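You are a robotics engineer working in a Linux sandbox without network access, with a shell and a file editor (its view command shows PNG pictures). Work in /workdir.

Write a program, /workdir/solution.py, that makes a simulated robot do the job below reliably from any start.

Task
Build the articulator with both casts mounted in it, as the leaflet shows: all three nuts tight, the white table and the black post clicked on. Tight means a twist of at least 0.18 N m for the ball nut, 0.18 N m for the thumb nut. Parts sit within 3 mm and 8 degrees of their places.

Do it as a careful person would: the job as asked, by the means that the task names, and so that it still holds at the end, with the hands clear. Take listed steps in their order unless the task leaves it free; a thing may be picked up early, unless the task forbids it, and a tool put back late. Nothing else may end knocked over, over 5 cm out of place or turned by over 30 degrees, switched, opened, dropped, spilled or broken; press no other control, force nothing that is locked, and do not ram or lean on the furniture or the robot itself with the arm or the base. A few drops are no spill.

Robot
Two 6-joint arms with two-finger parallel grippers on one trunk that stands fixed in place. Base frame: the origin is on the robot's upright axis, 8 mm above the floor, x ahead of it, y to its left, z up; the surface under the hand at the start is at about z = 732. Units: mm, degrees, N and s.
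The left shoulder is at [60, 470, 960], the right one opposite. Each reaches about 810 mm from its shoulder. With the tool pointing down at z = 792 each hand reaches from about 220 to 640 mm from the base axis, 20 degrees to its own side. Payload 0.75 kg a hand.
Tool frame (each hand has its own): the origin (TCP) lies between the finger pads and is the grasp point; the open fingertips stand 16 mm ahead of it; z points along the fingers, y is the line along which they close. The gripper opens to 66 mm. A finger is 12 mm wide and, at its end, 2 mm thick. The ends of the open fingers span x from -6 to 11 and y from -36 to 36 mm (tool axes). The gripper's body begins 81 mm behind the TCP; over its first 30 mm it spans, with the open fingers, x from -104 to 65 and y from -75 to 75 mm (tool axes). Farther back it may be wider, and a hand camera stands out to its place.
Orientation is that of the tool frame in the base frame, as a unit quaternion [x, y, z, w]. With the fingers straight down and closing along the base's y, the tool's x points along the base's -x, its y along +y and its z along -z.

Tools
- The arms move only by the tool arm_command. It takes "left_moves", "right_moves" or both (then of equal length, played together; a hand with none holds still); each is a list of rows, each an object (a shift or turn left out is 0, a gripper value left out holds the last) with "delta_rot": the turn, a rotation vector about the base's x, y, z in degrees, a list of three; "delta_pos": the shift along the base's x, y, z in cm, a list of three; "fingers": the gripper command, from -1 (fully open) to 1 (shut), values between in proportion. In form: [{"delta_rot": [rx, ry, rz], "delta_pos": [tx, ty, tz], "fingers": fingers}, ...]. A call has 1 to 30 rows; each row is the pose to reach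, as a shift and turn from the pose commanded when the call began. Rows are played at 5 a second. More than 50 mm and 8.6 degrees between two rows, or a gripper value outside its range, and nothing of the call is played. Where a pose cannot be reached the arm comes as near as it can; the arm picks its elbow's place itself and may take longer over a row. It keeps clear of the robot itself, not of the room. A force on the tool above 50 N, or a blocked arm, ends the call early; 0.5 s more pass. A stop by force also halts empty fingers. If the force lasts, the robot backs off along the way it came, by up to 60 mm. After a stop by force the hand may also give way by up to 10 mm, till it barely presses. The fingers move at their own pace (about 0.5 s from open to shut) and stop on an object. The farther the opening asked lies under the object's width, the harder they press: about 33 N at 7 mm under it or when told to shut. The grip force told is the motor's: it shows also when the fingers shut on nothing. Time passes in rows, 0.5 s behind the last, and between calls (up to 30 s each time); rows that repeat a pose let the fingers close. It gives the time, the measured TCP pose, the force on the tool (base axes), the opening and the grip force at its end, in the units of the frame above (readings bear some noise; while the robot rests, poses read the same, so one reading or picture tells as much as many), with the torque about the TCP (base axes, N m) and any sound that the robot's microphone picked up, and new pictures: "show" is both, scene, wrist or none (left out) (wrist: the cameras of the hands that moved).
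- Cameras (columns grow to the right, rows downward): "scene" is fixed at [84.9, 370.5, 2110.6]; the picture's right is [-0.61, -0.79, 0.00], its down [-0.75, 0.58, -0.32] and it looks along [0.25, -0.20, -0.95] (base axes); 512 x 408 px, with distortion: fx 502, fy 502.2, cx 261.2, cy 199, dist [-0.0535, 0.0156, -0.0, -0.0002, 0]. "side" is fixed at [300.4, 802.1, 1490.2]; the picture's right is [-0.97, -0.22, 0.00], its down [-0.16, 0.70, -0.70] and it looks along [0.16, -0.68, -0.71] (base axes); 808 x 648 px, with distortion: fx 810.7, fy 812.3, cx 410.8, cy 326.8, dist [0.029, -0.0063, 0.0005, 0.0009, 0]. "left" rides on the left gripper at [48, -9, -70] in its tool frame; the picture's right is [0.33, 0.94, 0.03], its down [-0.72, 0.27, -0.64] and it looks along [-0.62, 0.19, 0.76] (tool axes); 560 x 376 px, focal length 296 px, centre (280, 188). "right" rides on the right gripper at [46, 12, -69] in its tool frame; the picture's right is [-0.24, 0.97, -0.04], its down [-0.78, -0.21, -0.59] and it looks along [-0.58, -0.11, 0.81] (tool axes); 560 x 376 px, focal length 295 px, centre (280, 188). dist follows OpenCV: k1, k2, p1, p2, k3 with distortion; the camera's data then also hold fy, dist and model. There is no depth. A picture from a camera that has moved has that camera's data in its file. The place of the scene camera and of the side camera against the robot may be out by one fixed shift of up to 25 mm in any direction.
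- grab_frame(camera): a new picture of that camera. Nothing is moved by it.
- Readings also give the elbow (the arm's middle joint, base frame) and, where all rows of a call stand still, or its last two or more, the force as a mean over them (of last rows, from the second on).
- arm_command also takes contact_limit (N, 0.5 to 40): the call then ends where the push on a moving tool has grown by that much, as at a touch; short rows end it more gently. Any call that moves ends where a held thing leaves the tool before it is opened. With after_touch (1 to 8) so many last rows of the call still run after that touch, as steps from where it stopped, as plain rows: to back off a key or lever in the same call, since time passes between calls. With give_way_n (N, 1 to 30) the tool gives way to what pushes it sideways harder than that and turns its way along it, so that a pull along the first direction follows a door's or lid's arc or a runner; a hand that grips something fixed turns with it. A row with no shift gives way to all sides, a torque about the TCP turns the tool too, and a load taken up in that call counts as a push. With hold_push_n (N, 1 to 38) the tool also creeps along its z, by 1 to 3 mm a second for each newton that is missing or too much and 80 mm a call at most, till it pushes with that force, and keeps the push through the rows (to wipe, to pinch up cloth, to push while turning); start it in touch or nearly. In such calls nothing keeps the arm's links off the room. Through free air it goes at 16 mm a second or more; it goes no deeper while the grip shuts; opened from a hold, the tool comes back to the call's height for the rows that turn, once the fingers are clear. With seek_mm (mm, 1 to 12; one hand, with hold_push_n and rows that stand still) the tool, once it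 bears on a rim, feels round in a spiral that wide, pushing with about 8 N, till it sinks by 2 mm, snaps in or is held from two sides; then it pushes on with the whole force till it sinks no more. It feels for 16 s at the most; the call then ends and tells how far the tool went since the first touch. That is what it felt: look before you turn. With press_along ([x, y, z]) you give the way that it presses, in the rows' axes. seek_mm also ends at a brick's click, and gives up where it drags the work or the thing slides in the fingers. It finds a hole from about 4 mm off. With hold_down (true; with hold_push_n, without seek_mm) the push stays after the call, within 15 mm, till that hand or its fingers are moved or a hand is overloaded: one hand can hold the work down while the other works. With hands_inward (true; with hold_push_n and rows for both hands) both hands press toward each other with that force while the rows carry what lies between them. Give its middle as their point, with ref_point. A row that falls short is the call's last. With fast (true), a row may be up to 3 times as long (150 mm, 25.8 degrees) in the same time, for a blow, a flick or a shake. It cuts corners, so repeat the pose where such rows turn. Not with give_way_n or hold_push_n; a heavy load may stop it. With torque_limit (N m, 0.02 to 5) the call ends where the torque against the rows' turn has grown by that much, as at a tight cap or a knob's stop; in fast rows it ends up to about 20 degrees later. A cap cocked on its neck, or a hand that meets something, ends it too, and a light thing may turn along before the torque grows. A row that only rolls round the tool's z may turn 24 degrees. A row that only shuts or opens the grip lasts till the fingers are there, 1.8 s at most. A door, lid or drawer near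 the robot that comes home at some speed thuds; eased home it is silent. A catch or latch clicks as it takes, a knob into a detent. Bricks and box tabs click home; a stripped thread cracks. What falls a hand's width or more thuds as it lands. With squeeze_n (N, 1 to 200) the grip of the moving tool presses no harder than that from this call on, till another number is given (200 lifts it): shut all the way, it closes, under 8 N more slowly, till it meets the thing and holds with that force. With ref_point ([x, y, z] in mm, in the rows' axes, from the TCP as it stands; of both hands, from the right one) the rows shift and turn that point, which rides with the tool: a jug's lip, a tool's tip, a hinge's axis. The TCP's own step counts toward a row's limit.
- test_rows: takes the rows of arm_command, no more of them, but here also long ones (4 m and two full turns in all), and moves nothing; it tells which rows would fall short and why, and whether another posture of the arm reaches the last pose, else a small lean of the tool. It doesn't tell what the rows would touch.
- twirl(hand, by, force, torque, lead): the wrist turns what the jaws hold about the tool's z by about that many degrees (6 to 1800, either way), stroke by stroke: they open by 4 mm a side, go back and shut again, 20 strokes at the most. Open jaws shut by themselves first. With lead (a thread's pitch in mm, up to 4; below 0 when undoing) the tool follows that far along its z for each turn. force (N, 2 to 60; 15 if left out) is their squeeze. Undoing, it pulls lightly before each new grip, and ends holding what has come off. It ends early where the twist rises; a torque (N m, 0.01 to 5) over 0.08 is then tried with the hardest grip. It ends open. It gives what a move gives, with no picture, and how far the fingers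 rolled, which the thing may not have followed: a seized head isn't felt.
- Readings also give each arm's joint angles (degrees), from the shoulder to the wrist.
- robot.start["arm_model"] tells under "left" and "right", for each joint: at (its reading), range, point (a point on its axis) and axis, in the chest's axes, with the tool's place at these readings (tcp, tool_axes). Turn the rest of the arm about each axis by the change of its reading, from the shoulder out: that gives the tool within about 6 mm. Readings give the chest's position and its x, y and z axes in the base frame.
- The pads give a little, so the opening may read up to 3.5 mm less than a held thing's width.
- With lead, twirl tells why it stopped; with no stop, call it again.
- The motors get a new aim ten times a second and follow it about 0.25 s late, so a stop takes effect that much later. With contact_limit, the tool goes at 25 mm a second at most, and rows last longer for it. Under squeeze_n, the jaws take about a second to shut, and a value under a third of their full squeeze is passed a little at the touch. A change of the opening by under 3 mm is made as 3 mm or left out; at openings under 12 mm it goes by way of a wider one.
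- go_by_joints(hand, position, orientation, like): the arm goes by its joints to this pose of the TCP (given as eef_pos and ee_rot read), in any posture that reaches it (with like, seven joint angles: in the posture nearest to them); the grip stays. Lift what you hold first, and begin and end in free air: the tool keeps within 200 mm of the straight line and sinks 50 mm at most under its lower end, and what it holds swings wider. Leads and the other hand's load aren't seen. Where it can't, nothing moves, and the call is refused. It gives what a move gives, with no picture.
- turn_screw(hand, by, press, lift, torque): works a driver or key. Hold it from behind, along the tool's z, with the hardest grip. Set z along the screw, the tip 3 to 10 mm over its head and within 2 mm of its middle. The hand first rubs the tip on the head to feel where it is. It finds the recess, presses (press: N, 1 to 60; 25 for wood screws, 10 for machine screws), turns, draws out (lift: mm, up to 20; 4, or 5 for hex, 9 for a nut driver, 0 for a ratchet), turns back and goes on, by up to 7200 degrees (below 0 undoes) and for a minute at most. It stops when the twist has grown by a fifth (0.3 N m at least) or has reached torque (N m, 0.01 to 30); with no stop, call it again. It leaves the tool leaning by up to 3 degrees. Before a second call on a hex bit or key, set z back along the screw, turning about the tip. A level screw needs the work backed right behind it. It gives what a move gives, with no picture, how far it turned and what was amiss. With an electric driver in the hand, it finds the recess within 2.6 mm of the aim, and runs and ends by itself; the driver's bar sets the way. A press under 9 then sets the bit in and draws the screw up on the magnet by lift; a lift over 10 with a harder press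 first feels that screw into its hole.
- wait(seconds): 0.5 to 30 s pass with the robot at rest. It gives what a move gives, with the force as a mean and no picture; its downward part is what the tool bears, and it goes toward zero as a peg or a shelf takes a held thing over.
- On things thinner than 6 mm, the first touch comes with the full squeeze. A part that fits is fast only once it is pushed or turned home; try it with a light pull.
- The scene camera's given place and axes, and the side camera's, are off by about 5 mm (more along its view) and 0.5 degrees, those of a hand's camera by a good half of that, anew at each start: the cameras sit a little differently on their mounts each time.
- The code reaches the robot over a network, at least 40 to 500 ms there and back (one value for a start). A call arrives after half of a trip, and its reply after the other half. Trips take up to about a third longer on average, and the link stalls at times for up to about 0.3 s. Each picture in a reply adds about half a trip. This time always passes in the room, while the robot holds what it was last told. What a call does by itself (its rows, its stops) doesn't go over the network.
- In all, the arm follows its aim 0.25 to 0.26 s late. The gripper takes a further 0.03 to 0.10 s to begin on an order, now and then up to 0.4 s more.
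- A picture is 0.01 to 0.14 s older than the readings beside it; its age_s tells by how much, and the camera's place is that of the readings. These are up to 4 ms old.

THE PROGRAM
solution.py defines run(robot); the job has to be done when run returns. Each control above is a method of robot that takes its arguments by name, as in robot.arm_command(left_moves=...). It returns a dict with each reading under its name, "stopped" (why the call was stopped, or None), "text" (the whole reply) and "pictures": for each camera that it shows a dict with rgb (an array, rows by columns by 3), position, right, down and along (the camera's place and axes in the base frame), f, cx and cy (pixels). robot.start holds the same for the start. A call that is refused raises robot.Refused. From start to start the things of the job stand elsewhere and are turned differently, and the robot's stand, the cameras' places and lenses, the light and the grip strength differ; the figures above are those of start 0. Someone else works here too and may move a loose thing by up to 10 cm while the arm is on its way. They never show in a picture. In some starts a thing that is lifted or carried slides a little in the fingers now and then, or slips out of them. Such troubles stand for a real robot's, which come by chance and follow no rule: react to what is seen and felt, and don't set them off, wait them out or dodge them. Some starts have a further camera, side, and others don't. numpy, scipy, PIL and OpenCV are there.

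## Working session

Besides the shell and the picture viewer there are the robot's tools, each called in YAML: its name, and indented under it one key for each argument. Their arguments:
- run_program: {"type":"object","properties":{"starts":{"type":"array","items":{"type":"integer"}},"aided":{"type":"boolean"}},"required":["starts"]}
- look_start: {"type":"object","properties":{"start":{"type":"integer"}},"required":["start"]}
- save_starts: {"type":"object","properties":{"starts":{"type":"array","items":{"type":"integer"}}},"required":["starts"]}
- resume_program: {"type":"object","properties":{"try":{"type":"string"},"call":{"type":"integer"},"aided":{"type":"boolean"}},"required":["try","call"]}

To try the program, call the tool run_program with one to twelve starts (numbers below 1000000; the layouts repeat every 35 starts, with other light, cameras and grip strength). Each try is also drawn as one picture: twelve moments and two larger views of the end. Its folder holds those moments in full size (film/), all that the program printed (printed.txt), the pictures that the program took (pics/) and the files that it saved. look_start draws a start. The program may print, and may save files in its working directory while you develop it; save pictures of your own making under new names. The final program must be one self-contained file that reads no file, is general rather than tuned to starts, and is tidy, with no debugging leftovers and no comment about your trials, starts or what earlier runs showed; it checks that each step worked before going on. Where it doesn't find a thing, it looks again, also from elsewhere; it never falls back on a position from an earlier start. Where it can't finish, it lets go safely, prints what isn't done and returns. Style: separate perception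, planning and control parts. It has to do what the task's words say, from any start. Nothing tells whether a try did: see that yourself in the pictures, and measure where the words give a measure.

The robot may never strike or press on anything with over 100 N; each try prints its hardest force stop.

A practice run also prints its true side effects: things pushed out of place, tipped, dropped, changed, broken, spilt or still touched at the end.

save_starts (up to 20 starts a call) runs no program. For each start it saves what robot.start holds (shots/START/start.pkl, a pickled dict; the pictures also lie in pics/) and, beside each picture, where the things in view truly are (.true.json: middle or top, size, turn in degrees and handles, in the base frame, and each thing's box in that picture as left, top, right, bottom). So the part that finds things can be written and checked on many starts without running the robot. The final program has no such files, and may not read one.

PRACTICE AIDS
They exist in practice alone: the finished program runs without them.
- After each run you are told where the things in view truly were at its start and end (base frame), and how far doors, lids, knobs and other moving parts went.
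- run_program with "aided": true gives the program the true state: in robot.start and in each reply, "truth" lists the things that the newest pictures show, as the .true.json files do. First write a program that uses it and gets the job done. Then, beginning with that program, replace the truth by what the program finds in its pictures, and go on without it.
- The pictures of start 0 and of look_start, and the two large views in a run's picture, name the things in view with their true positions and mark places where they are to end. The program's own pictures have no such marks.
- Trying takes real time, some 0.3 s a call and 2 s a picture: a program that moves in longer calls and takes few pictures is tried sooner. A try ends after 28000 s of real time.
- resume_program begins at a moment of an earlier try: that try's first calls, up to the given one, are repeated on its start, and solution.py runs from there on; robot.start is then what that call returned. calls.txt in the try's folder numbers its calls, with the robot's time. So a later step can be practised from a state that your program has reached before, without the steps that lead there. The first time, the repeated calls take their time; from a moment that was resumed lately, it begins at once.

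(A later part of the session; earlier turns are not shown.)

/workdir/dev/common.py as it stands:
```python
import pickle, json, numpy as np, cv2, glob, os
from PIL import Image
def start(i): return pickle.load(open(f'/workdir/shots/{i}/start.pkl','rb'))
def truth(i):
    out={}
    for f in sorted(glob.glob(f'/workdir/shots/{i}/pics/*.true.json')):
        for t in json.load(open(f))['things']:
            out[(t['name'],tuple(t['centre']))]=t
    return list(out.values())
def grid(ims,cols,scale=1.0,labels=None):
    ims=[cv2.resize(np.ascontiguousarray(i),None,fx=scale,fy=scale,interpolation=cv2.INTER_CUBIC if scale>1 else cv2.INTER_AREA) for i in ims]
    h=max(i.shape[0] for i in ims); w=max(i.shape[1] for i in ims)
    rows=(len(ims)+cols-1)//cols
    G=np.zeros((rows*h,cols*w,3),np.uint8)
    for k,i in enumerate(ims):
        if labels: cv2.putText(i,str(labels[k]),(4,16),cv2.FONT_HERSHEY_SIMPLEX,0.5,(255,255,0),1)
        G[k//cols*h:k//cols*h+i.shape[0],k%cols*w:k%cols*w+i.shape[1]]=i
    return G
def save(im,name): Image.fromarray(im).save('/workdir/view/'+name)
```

View /workdir/view/a.png

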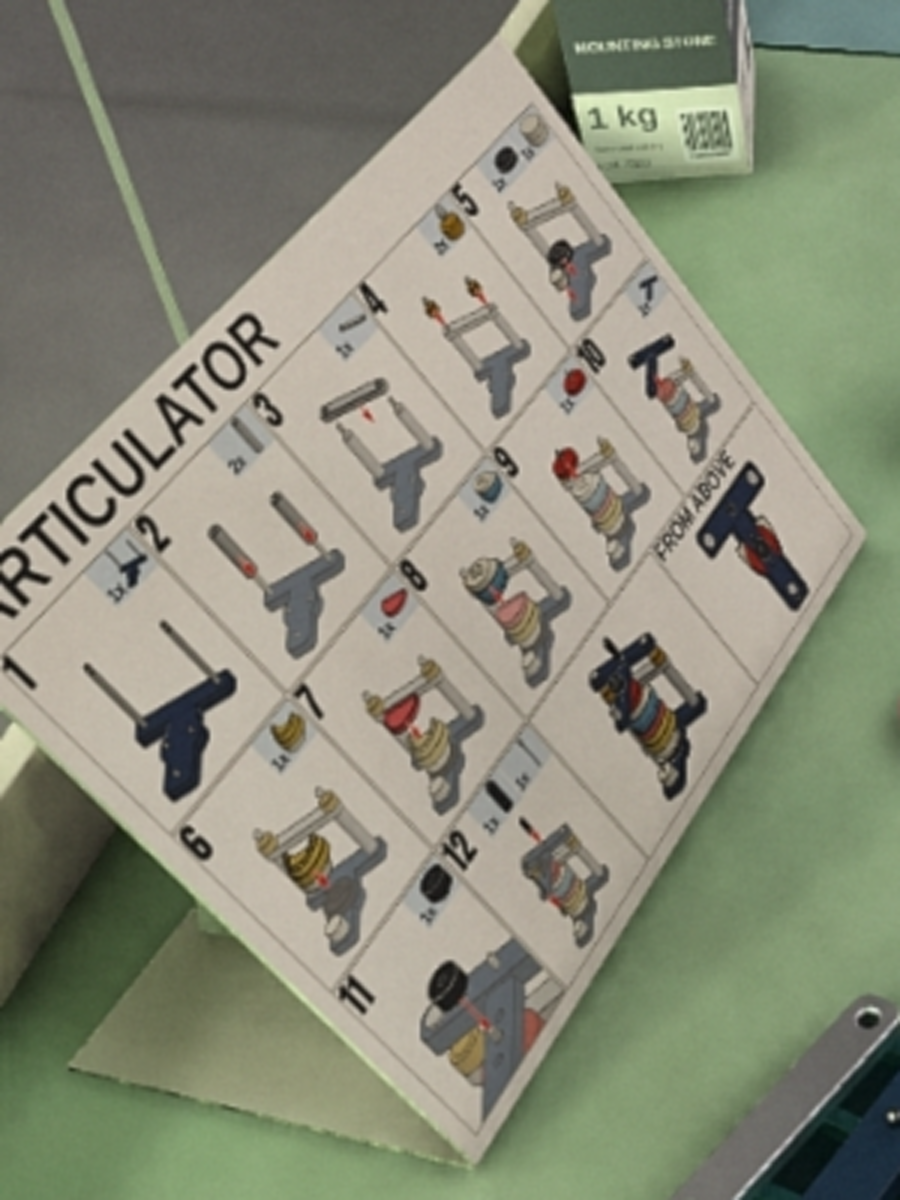

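View /workdir/view/b.png

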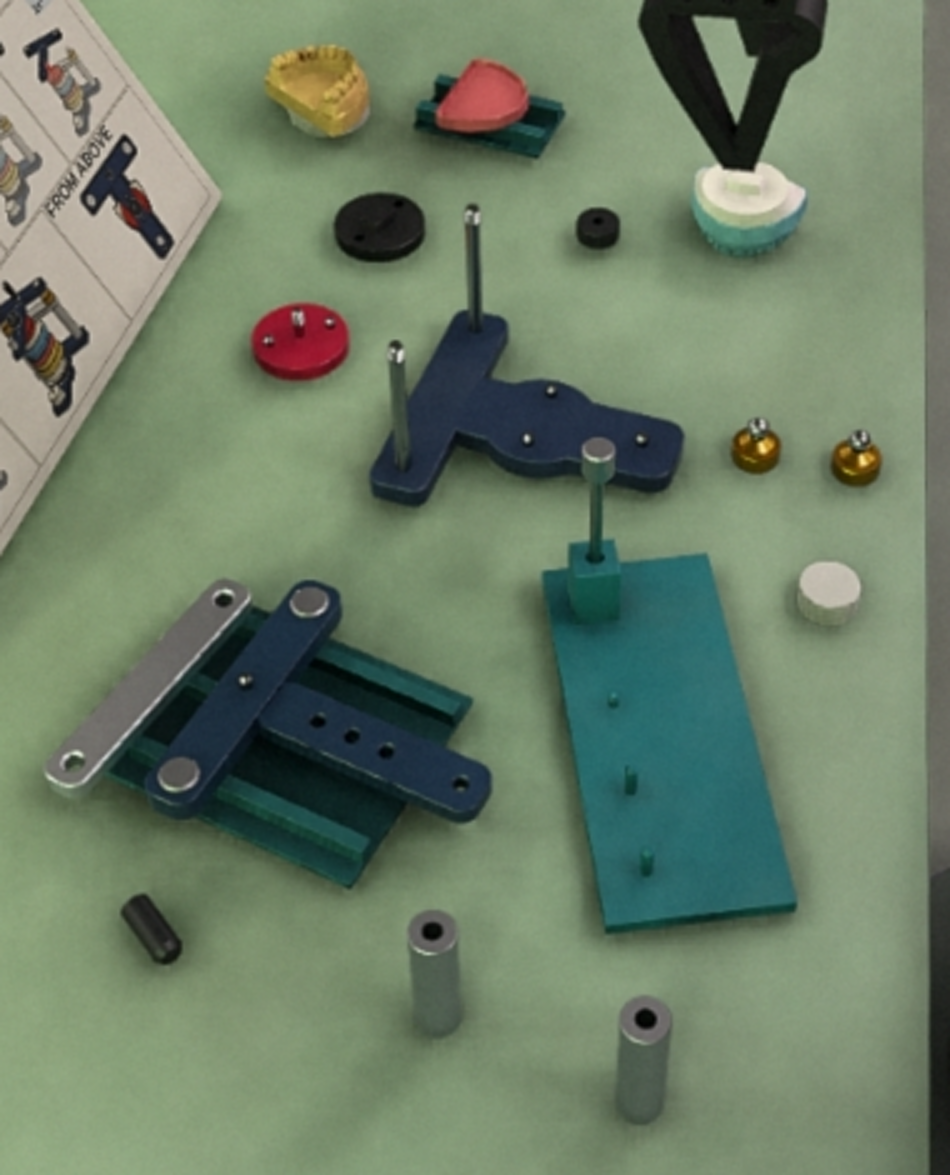

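```bash
cd /workdir/dev && python3 -c "
from common import *
import collections
D=collections.defaultdict(list)
for i in range(35):
    for t in truth(i): D[t['name']].append((i,t))
for n,L in D.items():
    print('==',n)
    C=np.array([t['centre'] for i,t in L]); S=np.array([t['size'] for i,t in L])
    print(' centre min',C.min(0),'max',C.max(0),' size min',S.min(0),'max',S.max(0))
    print(' tilt',[t['tilt'] for i,t in L])
    print(' yaw',[int(t['yaw']) for i,t in L])
    if n in('articulator frame',): print([(i,t['centre'],t['size']) for i,t in L])
for k in range(3):
    save(grid([start(i)['pictures']['side']['rgb'] for i in range(k*6+1,k*6+7)],3,0.8,list(range(k*6+1,k*6+7))),f'g{k}.png')
"
```

```text
== articulator frame
 centre min [ 301. -198.  779.] max [494. 129. 800.]  size min [130. 137.  95.] max [140. 148. 103.]
 tilt [0, 0, 0, 0, 0, 0, 0, 0, 0, 0, 0, 0, 0, 0, 0, 0, 0, 0, 0, 0, 0, 0, 0, 0, 0, 0, 0, 0, 0, 0, 0, 0, 0, 0, 0]
 yaw [-96, 100, 92, -114, -78, -113, -107, -86, -14, 172, -84, 83, -42, 146, 7, -96, -2, 20, -96, 160, 97, 174, -20, -70, 167, -106, 6, 28, -176, -2, -29, 86, -178, 138, 27]
[(0, [446.0, 88.0, 782.0], [136.0, 143.0, 100.0]), (1, [367.0, -30.0, 779.0], [130.0, 138.0, 96.0]), (2, [410.0, -40.0, 790.0], [130.0, 137.0, 95.0]), (3, [450.0, -4.0, 797.0], [139.0, 147.0, 102.0]), (4, [390.0, 129.0, 790.0], [134.0, 141.0, 98.0]), (5, [387.0, -84.0, 791.0], [138.0, 145.0, 101.0]), (6, [424.0, 122.0, 783.0], [136.0, 144.0, 100.0]), (7, [450.0, -65.0, 787.0], [140.0, 148.0, 103.0]), (8, [414.0, -183.0, 794.0], [139.0, 147.0, 102.0]), (9, [385.0, -198.0, 790.0], [137.0, 144.0, 100.0]), (10, [408.0, -32.0, 792.0], [131.0, 138.0, 96.0]), (11, [356.0, -32.0, 786.0], [136.0, 143.0, 100.0]), (12, [302.0, -95.0, 794.0], [134.0, 141.0, 98.0]), (13, [490.0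, 10.0, 795.0], [130.0, 137.0, 96.0]), (14, [457.0, -1.0, 790.0], [133.0, 141.0, 98.0]), (15, [469.0, -5.0, 790.0], [139.0, 147.0, 103.0]), (16, [424.0, -141.0, 797.0], [139.0, 147.0, 103.0]), (17, [385.0, -113.0, 786.0], [137.0, 145.0, 101.0]), (18, [475.0, -108.0, 793.0], [134.0, 142.0, 99.0]), (19, [381.0, -117.0, 795.0], [130.0, 138.0, 96.0]), (20, [375.0, -5.0, 787.0], [137.0, 145.0, 101.0]), (21, [439.0, -8.0, 781.0], [135.0, 143.0, 100.0]), (22, [494.0, -5.0, 786.0], [136.0, 143.0, 100.0]), (23, [445.0, -31.0, 800.0], [138.0, 145.0, 101.0]), (24, [380.0, -108.0, 784.0], [134.0, 142.0, 99.0]), (25, [419.0, -143.0, 795.0], [132.0, 140.0, 97.0]), (26, [478.0, -26.0, 799.0], [139.0, 147.0, 102.0]), (27, [483.0, -135.0, 782.0], [130.0, 138.0, 96.0]), (28, [366.0, -22.0, 789.0], [135.0, 142.0, 99.0]), (29, [376.0, -70.0, 781.0], [131.0, 139.0, 96.0]), (30, [432.0, 63.0, 796.0], [130.0, 137.0, 95.0]), (31, [301.0, 124.0, 789.0], [131.0, 138.0, 96.0]), (32, [331.0, -8.0, 786.0], [136.0, 144.0, 100.0]), (33, [425.0, -101.0, 797.0], [132.0, 139.0, 97.0]), (34, [439.0, 26.0, 798.0], [134.0, 142.0, 99.0])]
== column
 centre min [ 211. -207.  763.] max [648. 501. 793.]  size min [19. 19. 63.] max [20. 20. 68.]
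 tilt [0, 0, 0, 0, 0, 0, 0, 0, 0, 0, 0, 0, 0, 0, 0, 0, 0, 0, 0, 0, 0, 0, 0, 0, 0, 0, 0, 0, 0, 0, 0, 0, 0, 0, 0, 0, 0, 0, 0, 0, 0, 0, 0, 0, 0, 0, 0, 0, 0, 0, 0, 0, 0, 0, 0, 0, 0, 0, 0, 0, 0, 0, 0, 0, 0, 0, 0, 0, 0, 0]
 yaw [-156, -33, -34, 28, -168, 10, -101, 108, 177, -25, -32, 80, 77, -135, -171, 6, -85, 47, 133, 81, 2, 42, -157, -100, -110, 119, 15, -168, -150, 74, -170, 24, -26, 165, 110, 102, 13, -102, -5, -125, 149, -61, 107, -35, 7, 114, -146, 39, -178, -137, 165, -128, -62, -102, -135, 57, -160, 16, -44, 46, 96, 177, -112, -78, 132, 77, 50, -122, -82, -126]
== cross bar
 centre min [482.  40. 751.] max [663. 343. 770.]  size min [124.  20.   9.] max [134.  22.  10.]
 tilt [0, 0, 0, 0, 0, 0, 0, 0, 0, 0, 0, 0, 0, 0, 0, 0, 0, 0, 0, 0, 0, 0, 0, 0, 0, 0, 0, 0, 0, 0, 0, 0, 0, 0, 0]
 yaw [71, -108, -115, 64, 97, 75, -115, 76, -74, 65, 83, 107, -95, 100, 96, 115, 82, -88, 115, 86, 84, 76, -83, -88, 101, 53, -96, 99, -98, 55, 80, 101, -41, 95, -105]
== black mounting plate
 centre min [ 212. -482.  739.] max [583.   9. 757.]  size min [50. 50. 15.] max [54. 54. 16.]
 tilt [0, 0, 0, 0, 0, 0, 0, 0, 0, 0, 0, 0, 0, 0, 0, 0, 0, 0, 0, 0, 0, 0, 0, 0, 0, 0, 0, 0, 0, 0, 0, 0, 0, 0, 0]
 yaw [-112, -138, 176, -152, -178, 3, 46, 167, 84, 69, 160, 97, -100, 65, -64, -142, 72, 177, 179, -16, -129, -35, -104, 177, -143, 104, -66, 41, 173, -65, -51, -144, -47, -133, 73]
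== yellow mounted cast
 centre min [ 220. -537.  749.] max [644.  40. 768.]  size min [63. 46. 35.] max [67. 49. 38.]
 tilt [0, 0, 0, 0, 0, 0, 0, 0, 0, 0, 0, 0, 0, 0, 0, 0, 0, 0, 0, 0, 0, 0, 0, 0, 0, 0, 0, 0, 0, 0, 0, 0, 0, 0, 0]
 yaw [-31, -7, -12, 121, -118, 122, -6, 93, -59, -63, 83, -161, 141, 149, -144, -163, -42, 103, -23, -77, -109, 18, -61, 28, -155, 178, -62, -141, -68, 68, -55, 67, -160, -83, -92]
== wax bite
 centre min [ 264. -383.  751.] max [625. -84. 769.]  size min [61. 44.  8.] max [66. 47.  9.]
 tilt [0, 0, 0, 0, 0, 0, 0, 0, 0, 0, 0, 0, 0, 0, 0, 0, 0, 0, 0, 0, 0, 0, 0, 0, 0, 0, 0, 0, 0, 0, 0, 0, 0, 0, 0]
 yaw [-98, -113, 71, -130, -82, -63, -89, -72, -101, -25, -87, -119, -97, -81, -99, -101, -128, -67, 58, -95, 108, 170, 82, -121, 14, -143, -79, -95, 77, -95, -25, -42, -51, -58, -67]
== blue mounted cast
 centre min [ 245. -490.  752.] max [724.  66. 771.]  size min [63. 46. 41.] max [67. 49. 44.]
 tilt [0, 0, 0, 0, 0, 0, 0, 0, 0, 0, 0, 0, 0, 0, 0, 0, 0, 0, 0, 0, 0, 0, 0, 0, 0, 0, 0, 0, 0, 0, 0, 0, 0, 0, 0]
 yaw [174, 148, 73, 20, 116, 23, -164, 56, -134, -177, 117, 45, -14, 166, 120, -84, 44, 53, 94, -125, -89, -148, -166, 15, -57, -57, 173, -26, -152, 14, -144, -28, -6, 48, -121]
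== red mounting plate
 centre min [ 205. -476.  745.] max [687.  48. 764.]  size min [50. 50. 27.] max [54. 54. 29.]
 tilt [0, 0, 0, 0, 0, 0, 0, 0, 0, 0, 0, 0, 0, 0, 0, 0, 0, 0, 0, 0, 0, 0, 0, 0, 0, 0, 0, 0, 0, 0, 0, 0, 0, 0, 0]
 yaw [-54, -162, 10, 131, -84, -82, -33, 90, -99, 91, 52, -147, -8, 117, 71, 155, -143, 20, -166, 157, 69, -27, -94, 9, -26, 22, 112, -15, -43, -112, 4, -96, 62, 160, -68]
== upper arm
 centre min [381.  71. 756.] max [546. 338. 776.]  size min [128. 127.  19.] max [138. 137.  21.]
 tilt [0, 0, 0, 0, 0, 0, 5, 6, 0, 0, 0, 0, 0, 0, 0, 19, 0, 17, 0, 0, 4, 0, 0, 5, 0, 0, 0, 0, 0, 0, 0, 0, 0, 0, 0]
 yaw [-104, -19, -115, -115, -101, 142, 24, 86, 172, 142, -105, 52, -98, -138, 154, -168, -101, 178, -175, -99, 37, 170, -89, 69, -80, 143, 93, -84, -98, -8, 129, 34, 80, 173, -95]
== incisal pin
 centre min [251. -31. 793.] max [415. 303. 815.]  size min [ 13.  13. 105.] max [ 14.  14. 113.]
 tilt [1, 0, 0, 0, 1, 0, 0, 1, 0, 0, 0, 1, 0, 0, 2, 0, 0, 0, 0, 1, 0, 1, 1, 0, 0, 1, 1, 1, 1, 1, 0, 1, 0, 0, 0]
 yaw [-70, -95, -95, -100, -95, -105, -84, 133, -80, -92, -82, -95, -85, -97, -108, -91, -97, -79, -91, -93, -83, -95, -79, -80, -92, -106, 9, 98, -80, -107, -98, -90, -96, -77, -87]
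== ball nut
 centre min [ 209. -173.  744.] max [681. 456. 764.]  size min [24. 24. 25.] max [26. 26. 27.]
 tilt [0, 0, 0, 0, 0, 0, 0, 0, 0, 0, 0, 0, 0, 0, 0, 0, 0, 0, 0, 0, 0, 0, 0, 0, 0, 0, 0, 0, 0, 0, 0, 0, 0, 0, 0, 0, 0, 0, 0, 0, 0, 0, 0, 0, 0, 0, 0, 0, 0, 0, 0, 0, 0, 0, 0, 0, 0, 0, 0, 0, 0, 0, 0, 0, 0, 0, 0, 0, 0, 0]
 yaw [117, -61, 68, 114, 138, -7, -129, 111, 142, 9, -172, -25, 24, -177, 103, 115, 147, 142, 26, 123, -156, 60, -63, 148, -92, 121, -34, -169, 163, 43, 10, 78, 109, -122, 119, 153, -143, 120, 53, 5, -19, -97, 169, 99, -118, -52, -19, -177, 122, 9, 107, 77, -168, -82, 57, -109, -164, 176, -178, 73, 69, -12, -47, 121, -154, 0, 47, -7, -179, 94]
== pin table
 centre min [231. -92. 738.] max [660. 486. 762.]  size min [28. 28. 13.] max [30. 30. 14.]
 tilt [0, 0, 0, 0, 0, 0, 0, 0, 0, 0, 0, 0, 0, 0, 0, 0, 0, 0, 0, 0, 0, 0, 0, 0, 0, 0, 0, 0, 0, 0, 0, 0, 0, 0, 0]
 yaw [175, 178, -58, 6, -164, -75, -175, 65, 158, -80, -166, 38, 14, -65, 51, -12, -87, -9, -99, -148, -140, -17, 14, 130, -171, 105, 129, -123, -134, 169, 30, 76, -160, 176, -94]
== thumb nut
 centre min [ 203. -208.  738.] max [606. 377. 764.]  size min [24. 24. 14.] max [26. 26. 15.]
 tilt [0, 0, 0, 0, 0, 0, 0, 0, 0, 0, 0, 0, 0, 0, 0, 0, 0, 0, 0, 0, 0, 0, 0, 0, 0, 0, 0, 0, 0, 0, 0, 0, 0, 0, 0]
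 yaw [59, 1, -13, 79, 106, -135, 173, 99, 93, 16, 83, -87, 10, 3, 172, 16, 164, -179, -73, 123, 116, -116, 64, -4, 89, 95, -67, -149, -173, -133, 20, -98, -10, -176, 11]
== prop post
 centre min [ 210. -167.  738.] max [661. 405. 761.]  size min [13. 13. 29.] max [14. 14. 31.]
 tilt [91, 91, 91, 90, 91, 91, 91, 91, 91, 91, 91, 91, 91, 91, 91, 91, 91, 91, 91, 91, 91, 91, 91, 91, 90, 91, 91, 91, 91, 91, 91, 91, 91, 91, 91]
 yaw [141, -12, 146, 159, -124, 171, 115, 160, -122, -118, -99, -38, 78, -5, -10, 156, -61, -138, -137, 64, -178, 22, -61, 82, -18, 180, 100, -103, -122, -30, 35, 103, 147, 170, 173]
```

View /workdir/view/g0.png

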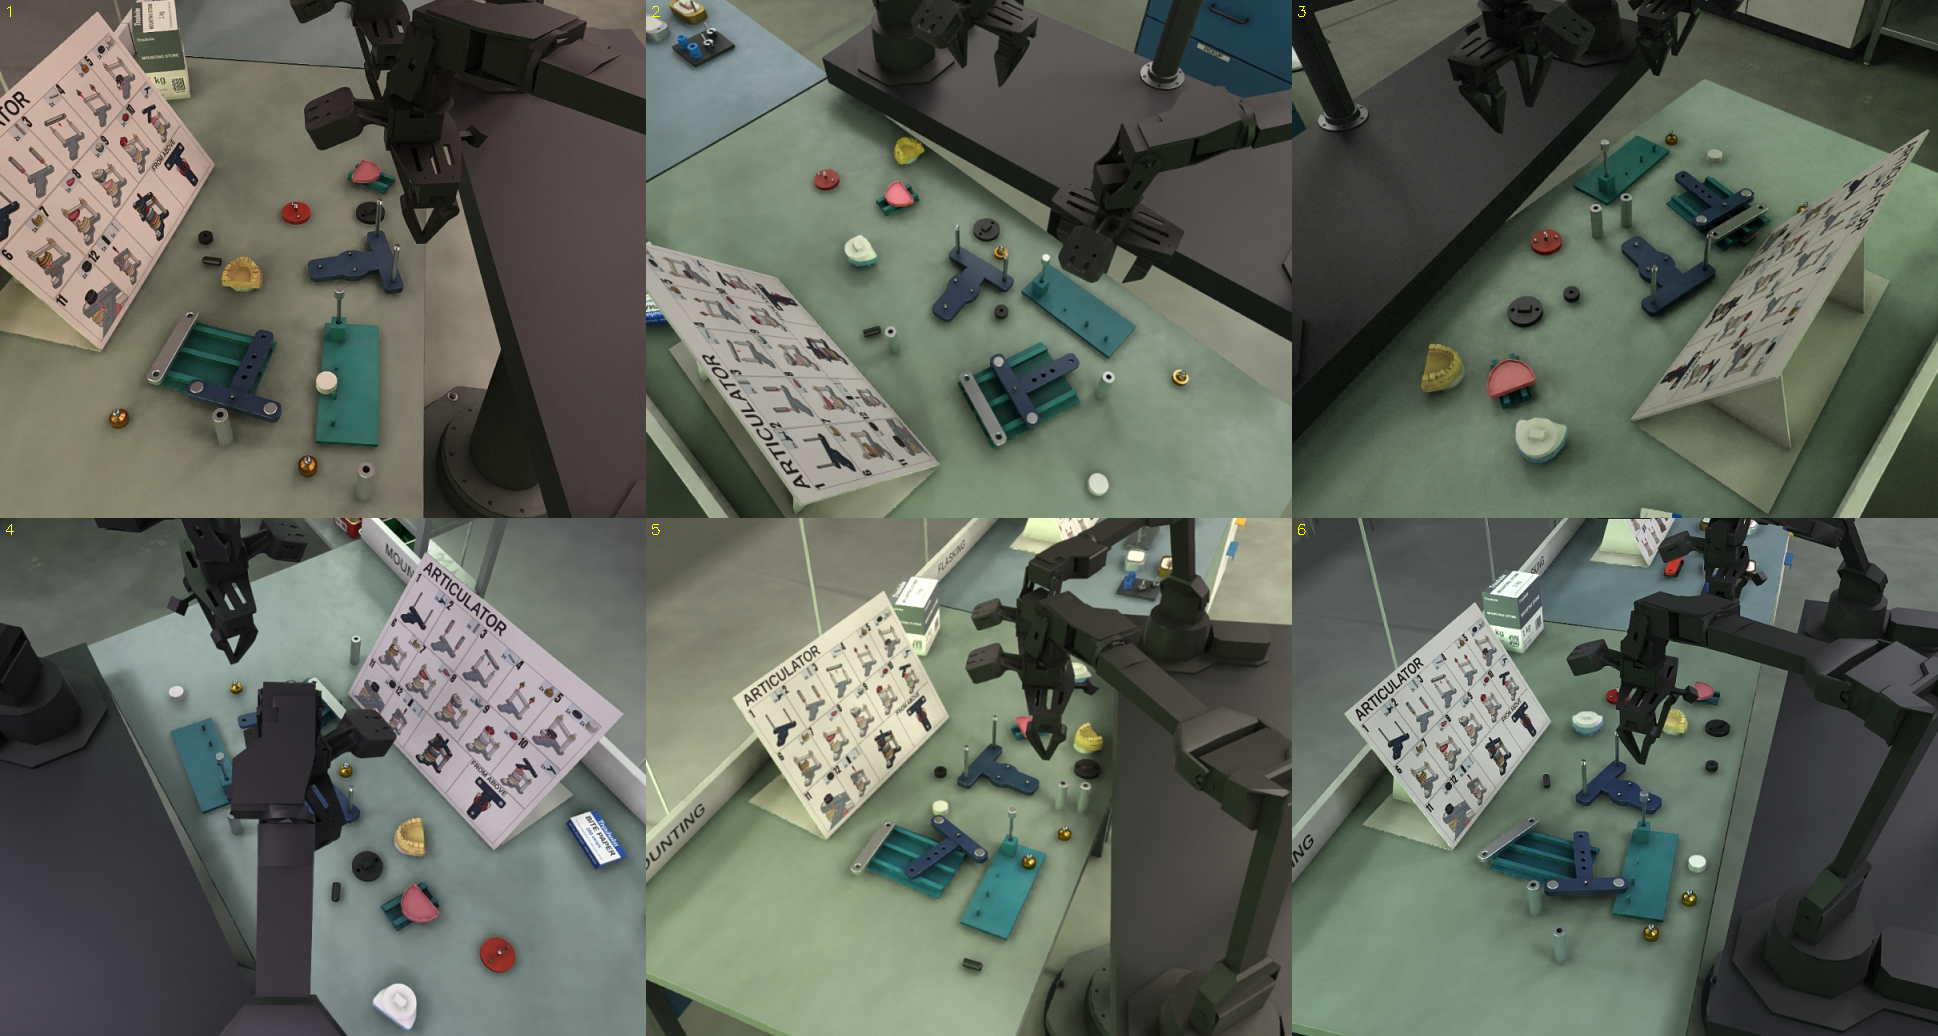

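look_start:
  start: 15

```text
time_s: 0.0
left_eef_pos: [281.5, 216.1, 1120.3]
left_ee_rot: [0.0, 1.0, 0.004, -0.003]
left_ft_force: [-0.6, -0.5, 0.6]
left_torque: [-0.01, -0.03, 0.02]
left_gripper_width: 66.0
left_grip_force: 0.0
left_joint angles: [49.0, -2.8, 0.0, 81.8, -0.1, 101.7, 48.9]
left_elbow: [89.1, 436.1, 1262.9]
right_eef_pos: [344.2, -81.8, 989.4]
right_ee_rot: [0.0, 1.0, -0.007, -0.005]
right_ft_force: [-0.2, 0.7, -0.8]
right_torque: [0.06, -0.04, 0.01]
right_gripper_width: 66.0
right_grip_force: 0.0
right_joint angles: [53.8, 26.0, 0.0, 66.8, 0.0, 88.2, 53.8]
right_elbow: [168.8, -321.0, 1204.0]
chest position: [0.0, 0.0, 959.8]
chest axes: [[1.0, 0.0, 0.0], [0.0, 1.0, 0.0], [0.0, 0.0, 1.0]]
pictures: runs/003_start15/pics/000_scene.png, runs/003_start15/pics/000_right.png, runs/003_start15/pics/000_left.png, runs/003_start15/pics/000_side.png
```

View /workdir/view/g2.png

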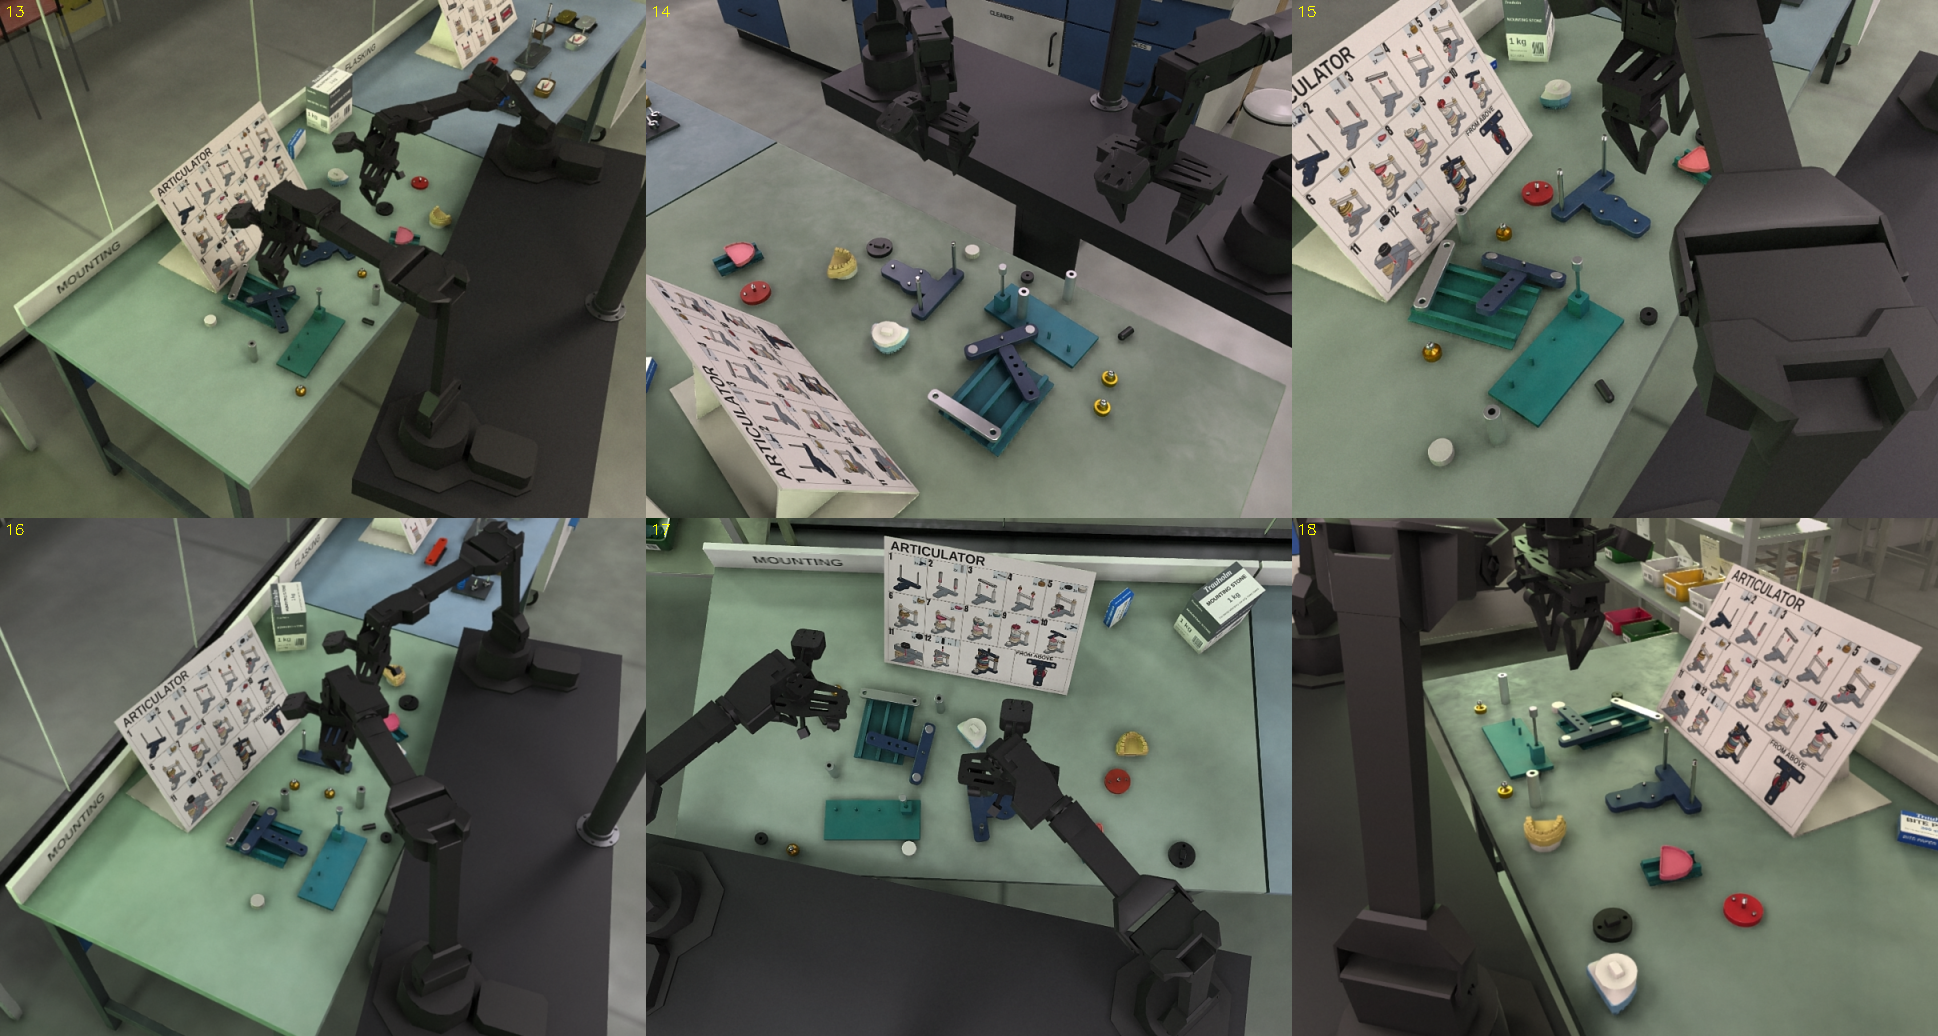

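View /workdir/runs/003_start15/pics/000_side.png

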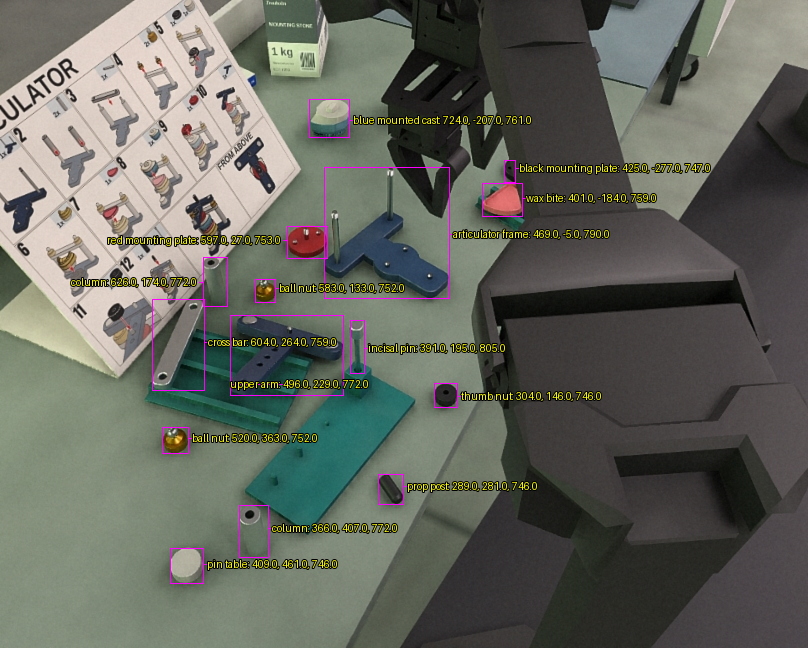

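```bash
cd /workdir/dev && python3 -c "
from common import *
from scipy.spatial.transform import Rotation as R
np.set_printoptions(precision=2,suppress=True,linewidth=200)
for i in range(0,35,2):
    s=start(i)
    for h in('left','right'):
        p=s['pictures'][h]; Rm=R.from_quat(s[h+'_ee_rot']).as_matrix()
        print(i,h,Rm.T@(p['position']-s[h+'_eef_pos']),Rm.T@p['right'],Rm.T@p['along'],p['f'],p['rgb'].shape, s[h+'_eef_pos'])
"
```

```text
0 left [ 48.35  -8.73 -70.29] [0.33 0.94 0.03] [-0.62  0.19  0.76] 295.7 (376, 560, 3) [341.8, 241.9, 1093.1]
0 right [ 46.52  12.37 -68.58] [-0.24  0.97 -0.04] [-0.58 -0.11  0.8 ] 294.9 (376, 560, 3) [287.4, -39.8, 1057.0]
2 left [ 53.08 -11.22 -72.37] [ 0.28  0.96 -0.  ] [-0.59  0.18  0.79] 328.2 (376, 560, 3) [381.1, 172.4, 988.9]
2 right [ 46.62  13.4  -69.56] [-0.19  0.98 -0.01] [-0.52 -0.1   0.85] 283.8 (376, 560, 3) [265.4, -118.3, 1088.0]
4 left [ 46.68  -6.55 -68.19] [0.24 0.97 0.06] [-0.61  0.11  0.78] 286.0 (376, 560, 3) [340.3, 243.8, 1086.6]
4 right [ 55.74  12.07 -73.34] [-0.25  0.96 -0.08] [-0.6  -0.09  0.79] 322.7 (376, 560, 3) [289.7, -17.3, 1052.1]
6 left [ 50.67 -19.93 -70.56] [ 0.19  0.98 -0.04] [-0.64  0.16  0.75] 310.6 (376, 560, 3) [336.6, 314.6, 1023.7]
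6 right [ 48.95   9.27 -69.23] [-0.25  0.96  0.08] [-0.56 -0.21  0.8 ] 264.9 (376, 560, 3) [290.3, -4.6, 1065.8]
8 left [ 49.49 -19.34 -71.44] [ 0.32  0.95 -0.02] [-0.5   0.19  0.85] 328.8 (376, 560, 3) [349.5, 58.7, 1017.5]
8 right [ 51.08  18.16 -72.5 ] [-0.29  0.96 -0.03] [-0.59 -0.16  0.79] 319.2 (376, 560, 3) [478.0, -326.0, 985.2]
10 left [ 47.09 -17.88 -71.4 ] [ 0.22  0.97 -0.03] [-0.55  0.15  0.82] 325.6 (376, 560, 3) [318.4, 156.1, 1056.5]
10 right [ 48.36  14.04 -72.09] [-0.24  0.97 -0.01] [-0.56 -0.13  0.82] 266.7 (376, 560, 3) [275.5, -92.7, 1070.0]
12 left [ 54.86 -13.83 -73.23] [ 0.18  0.98 -0.05] [-0.53  0.14  0.84] 288.9 (376, 560, 3) [260.4, 128.9, 1080.5]
12 right [ 48.08   6.56 -70.3 ] [-0.33  0.94 -0.02] [-0.6  -0.19  0.77] 301.0 (376, 560, 3) [346.4, -73.1, 1020.4]
14 left [ 53.68 -20.81 -72.16] [0.31 0.95 0.01] [-0.62  0.2   0.76] 323.0 (376, 560, 3) [358.3, 360.2, 1035.0]
14 right [ 53.85  12.74 -68.26] [-0.33  0.94 -0.07] [-0.6  -0.16  0.78] 279.2 (376, 560, 3) [353.1, -24.3, 956.1]
16 left [ 51.19 -16.72 -73.1 ] [0.28 0.95 0.1 ] [-0.54  0.07  0.84] 292.4 (376, 560, 3) [325.1, 141.0, 1060.1]
16 right [ 49.42  11.96 -73.43] [-0.33  0.94 -0.05] [-0.53 -0.14  0.84] 319.7 (376, 560, 3) [330.5, -127.2, 989.6]
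18 left [ 53.6  -11.69 -71.89] [0.29 0.95 0.1 ] [-0.65  0.12  0.75] 317.7 (376, 560, 3) [433.8, 235.6, 982.2]
18 right [ 46.99  15.92 -73.42] [-0.24  0.97 -0.03] [-0.54 -0.11  0.84] 311.5 (376, 560, 3) [327.4, -135.4, 1051.3]
20 left [ 55.24 -18.36 -73.46] [0.24 0.97 0.04] [-0.65  0.13  0.75] 262.5 (376, 560, 3) [413.3, 326.3, 1046.4]
20 right [ 51.94  13.62 -73.46] [-0.28  0.96  0.02] [-0.63 -0.2   0.75] 324.1 (376, 560, 3) [348.2, -64.9, 991.5]
22 left [ 49.76 -18.54 -69.65] [0.29 0.95 0.07] [-0.62  0.13  0.78] 265.0 (376, 560, 3) [364.3, 205.8, 1018.2]
22 right [ 47.3   16.03 -71.91] [-0.2   0.98  0.06] [-0.52 -0.16  0.84] 315.7 (376, 560, 3) [277.3, -84.1, 1047.9]
24 left [ 49.88  -6.78 -71.77] [ 0.34  0.94 -0.01] [-0.57  0.21  0.79] 277.3 (376, 560, 3) [329.4, 130.0, 986.9]
24 right [ 45.13  17.88 -71.71] [-0.3   0.95  0.05] [-0.57 -0.22  0.79] 272.3 (376, 560, 3) [328.2, -132.8, 1033.8]
26 left [ 47.79 -11.37 -73.24] [ 0.28  0.96 -0.06] [-0.63  0.23  0.75] 289.6 (376, 560, 3) [306.3, 179.1, 1078.1]
26 right [ 52.28   7.83 -69.01] [-0.35  0.94  0.  ] [-0.56 -0.21  0.8 ] 306.0 (376, 560, 3) [279.8, -75.7, 1075.0]
28 left [ 47.18  -9.18 -71.82] [0.3  0.95 0.02] [-0.57  0.16  0.81] 323.1 (376, 560, 3) [327.9, 134.4, 1039.3]
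28 right [ 51.33  12.86 -69.75] [-0.33  0.94  0.02] [-0.61 -0.23  0.76] 265.5 (376, 560, 3) [337.7, -105.6, 1033.6]
30 left [ 50.85 -10.35 -74.6 ] [ 0.31  0.95 -0.03] [-0.5   0.19  0.84] 309.6 (376, 560, 3) [315.4, 162.7, 1103.8]
30 right [ 49.88  17.99 -71.66] [-0.32  0.95 -0.01] [-0.61 -0.2   0.77] 305.2 (376, 560, 3) [347.5, -65.2, 991.6]
32 left [ 55.54  -9.85 -74.21] [0.21 0.98 0.02] [-0.52  0.09  0.85] 292.1 (376, 560, 3) [372.1, 191.1, 984.4]
32 right [ 44.15  12.18 -68.4 ] [-0.25  0.97 -0.07] [-0.61 -0.1   0.79] 320.8 (376, 560, 3) [331.8, -124.3, 1025.1]
34 left [ 47.57 -10.25 -73.58] [ 0.22  0.97 -0.09] [-0.53  0.2   0.82] 259.7 (376, 560, 3) [383.3, 316.2, 1001.4]
34 right [ 49.52  16.37 -69.01] [-0.29  0.96  0.03] [-0.59 -0.2   0.78] 279.2 (376, 560, 3) [348.3, -61.2, 964.3]
```

```bash
cd /workdir && cat > solution.py <<'EOF'
import numpy as np, os, time, pickle
from scipy.spatial.transform import Rotation as Rot

def down(yaw=0, tilt=0):
    return (Rot.from_euler('z', yaw, degrees=True) * Rot.from_euler('y', -tilt, degrees=True)).as_matrix() @ np.diag([-1., 1, -1])

class Arm:
    def __init__(s, robot, h):
        s.r, s.h = robot, h
        s.upd(robot.start)
        s.cp, s.cR = s.p.copy(), s.R.copy()
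    def upd(s, o):
        s.o = o
        s.p = np.array(o[s.h + '_eef_pos']); s.R = Rot.from_quat(o[s.h + '_ee_rot']).as_matrix()
    def go(s, p, R, **kw):
        d = np.array(p) - s.cp; w = Rot.from_matrix(R @ s.cR.T).as_rotvec(degrees=True)
        n = int(max(np.linalg.norm(d) / 30, np.linalg.norm(w) / 8)) + 1
        rows = [dict(delta_pos=list(d * k / n / 10), delta_rot=list(w * k / n)) for k in range(1, n + 1)]
        t = time.time()
        s.upd(s.r.arm_command(**{s.h + '_moves': rows}, **kw))
        s.cp, s.cR = np.array(p, float), R
        print(s.h, 'cmd', np.round(p, 1), 'err', (s.p - s.cp).round(1), Rot.from_matrix(s.R @ R.T).as_rotvec(degrees=True).round(1), 'F', s.o[s.h + '_ft_force'], s.o['stopped'], 'rows', n, 't', s.o['time_s'], 'wall %.2f' % (time.time() - t))
    def pic(s):
        t = time.time()
        o = s.r.grab_frame(camera=s.h)
        print('pic wall %.2f' % (time.time() - t), list(o))
        return o

def run(robot):
    print(os.getcwd(), [m for m in dir(robot) if m[0] != '_'])
    L, R = Arm(robot, 'left'), Arm(robot, 'right')
    L.go([400, 400, 950], down())
    print(L.o['text'])
    print(L.pic().get('text'))
    for y, z in ((120, 930), (0, 930), (-80, 930), (-80, 870), (30, 870), (130, 870)):
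        R.go([640, y, z], down(0, 25)); R.pic()
    R.go([450, -150, 950], down())
    for p in ([600, -157, 810], [520, -166, 800], [360, -95, 810], [430, -74, 800], [430, -200, 900]):
        R.go(p, down(0, 10 if p[0] > 550 else 0)); R.pic()
    print(R.o['text'])
    for p in ([400, 413, 840], [520, 405, 790], [540, 294, 820], [460, 305, 820], [380, 198, 900], [430, 90, 880], [320, 75, 800], [280, 163, 800]):
        L.go(np.r_[L.cp[:2], 900], down()); L.go(np.r_[p[:2], 900], down()); L.go(p, down()); L.pic()
    L.go([350, 50, 900], down())
    for ax in range(3):
        for d in (1, 1, 1, 1, 1, 1, 1, 1, -1, -1, -1, -1, -1, -1, -1, -1, -1, -1, -1, -1):
            p = L.cp.copy(); p[ax] += d
            L.go(p, down())
    print(robot.wait(seconds=3)['text'])
    print(robot.test_rows(left_moves=[dict(delta_pos=[10, -20, 0])]))
EOF
```

```text
(no output)
```

run_program:
  starts: [0]
  aided: true

```text
start 0: the program ran to its end; ended at 134 s after 120 calls; force stops 0; side effects: none; picture: runs/004_start0/film.png
truly, at the start (base frame, mm): articulator frame middle [446.0, 88.0, 782.0], turned -96.0 degrees; column middle [417.0, 413.0, 765.0], turned -156.0 degrees; column middle [331.0, 430.0, 765.0], turned -33.0 degrees; cross bar middle [581.0, 294.0, 753.0], turned 71.0 degrees; black mounting plate middle [574.0, -53.0, 740.0], turned -112.0 degrees; yellow mounted cast middle [635.0, -157.0, 751.0], turned -31.0 degrees; wax bite middle [536.0, -166.0, 752.0], turned -98.0 degrees; blue mounted cast middle [371.0, -95.0, 754.0], turned 174.0 degrees; red mounting plate middle [589.0, 48.0, 747.0], turned -54.0 degrees; upper arm middle [484.0, 305.0, 758.0], turned -104.0 degrees; incisal pin middle [397.0, 198.0,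 797.0], turned -70.0 degrees; ball nut middle [337.0, 75.0, 746.0], turned 117.0 degrees; ball nut middle [286.0, 73.0, 746.0], turned -61.0 degrees; pin table middle [290.0, 163.0, 739.0], turned 175.0 degrees; thumb nut middle [450.0, -74.0, 740.0], turned 59.0 degrees; prop post middle [542.0, 405.0, 739.0], turned 141.0 degrees
truly, at the end (base frame, mm): articulator frame middle [446.0, 88.0, 782.0], turned -96.0 degrees; column middle [417.0, 413.0, 765.0], turned -156.0 degrees; column middle [331.0, 430.0, 765.0], turned -33.0 degrees; cross bar middle [581.0, 294.0, 753.0], turned 71.0 degrees; black mounting plate middle [574.0, -53.0, 740.0], turned -112.0 degrees; yellow mounted cast middle [635.0, -157.0, 751.0], turned -31.0 degrees; wax bite middle [536.0, -166.0, 752.0], turned -98.0 degrees; blue mounted cast middle [371.0, -95.0, 754.0], turned 174.0 degrees; red mounting plate middle [589.0, 48.0, 747.0], turned -54.0 degrees; upper arm middle [484.0, 305.0, 758.0], turned -104.0 degrees; incisal pin middle [397.0, 198.0, 797.0], turned -70.0 degrees; ball nut middle [337.0, 75.0, 746.0], turned 117.0 degrees; ball nut middle [286.0, 73.0, 746.0], turned -61.0 degrees; pin table middle [290.0, 163.0, 739.0], turned 175.0 degrees; thumb nut middle [450.0, -74.0, 740.0], turned 59.0 degrees; prop post middle [542.0, 405.0, 739.0], turned 141.0 degrees
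 clear posture reaches the last pose from here)', 'left hand would fall short': 'row 1 (row 1: the arm is stretched; short by 141.0 mm and 0.0 degrees; no clear posture reaches the last pose from here)', 'truth': [{'name': 'articulator frame', 'centre': [446.0, 88.0, 782.0], 'size': [136.0, 143.0, 100.0], 'yaw': -96.0, 'tilt': 0, 'foot_top_z': [732.0, 832.0]}, {'name': 'column', 'centre': [417.0, 413.0, 765.0], 'size': [19.0, 19.0, 66.0], 'yaw': -156.0, 'tilt': 0, 'foot_top_z': [732.0, 798.0]}, {'name': 'column', 'centre': [331.0, 430.0, 765.0], 'size': [19.0, 19.0, 66.0], 'yaw': -33.0, 'tilt': 0, 'foot_top_z': [732.0, 798.0]}, {'name': 'cross bar', 'centre': [581.0, 294.0, 753.0], 'size': [130.0, 21.0, 10.0], 'yaw': 71.0, 'tilt': 0, 'foot_top_z': [748.0, 758.0]}, {'name': 'black mounting plate', 'centre': [574.0, -53.0, 740.0], 'size': [52.0, 52.0, 16.0], 'yaw': -112.0, 'tilt': 0, 'foot_top_z': [733.0, 748.0]}, {'name': 'yellow mounted cast', 'centre': [635.0, -157.0, 751.0], 'size': [66.0, 48.0, 37.0], 'yaw': -31.0, 'tilt': 0, 'foot_top_z': [733.0, 769.0]}, {'name': 'wax bite', 'centre': [536.0, -166.0, 752.0], 'size': [64.0, 46.0, 9.0], 'yaw': -98.0, 'tilt': 0, 'foot_top_z': [747.0, 756.0]}, {'name': 'blue mounted cast', 'centre': [371.0, -95.0, 754.0], 'size': [66.0, 48.0, 43.0], 'yaw': 174.0, 'tilt': 0, 'foot_top_z': [732.0, 775.0]}, {'name': 'red mounting plate', 'centre': [589.0, 48.0, 747.0], 'size': [52.0, 52.0, 28.0], 'yaw': -54.0, 'tilt': 0, 'foot_top_z': [733.0, 761.0]}, {'name': 'upper arm', 'centre': [484.0, 305.0, 758.0], 'size': [134.0, 133.0, 20.0], 'yaw': -104.0, 'tilt': 0, 'foot_top_z': [748.0, 769.0]}, {'name': 'incisal pin', 'centre': [397.0, 198.0, 797.0], 'size': [14.0, 14.0, 110.0], 'yaw': -70.0, 'tilt': 1, 'foot_top_z': [742.0, 852.0]}, {'name':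 'ball nut', 'centre': [337.0, 75.0, 746.0], 'size': [25.0, 25.0, 26.0], 'yaw': 117.0, 'tilt': 0, 'foot_top_z': [733.0, 759.0]}, {'name': 'ball nut', 'centre': [286.0, 73.0, 746.0], 'size': [25.0, 25.0, 26.0], 'yaw': -61.0, 'tilt': 0, 'foot_top_z': [733.0, 759.0]}, {'name': 'pin table', 'centre': [290.0, 163.0, 739.0], 'size': [29.0, 29.0, 14.0], 'yaw': 175.0, 'tilt': 0, 'foot_top_z': [733.0, 746.0]}, {'name': 'thumb nut', 'centre': [450.0, -74.0, 740.0], 'size': [25.0, 25.0, 15.0], 'yaw': 59.0, 'tilt': 0, 'foot_top_z': [733.0, 747.0]}, {'name': 'prop post', 'centre': [542.0, 405.0, 739.0], 'size': [14.0, 14.0, 30.0], 'yaw': 141.0, 'tilt': 91, 'foot_top_z': [732.0, 746.0]}], 'pictures': {}}
```

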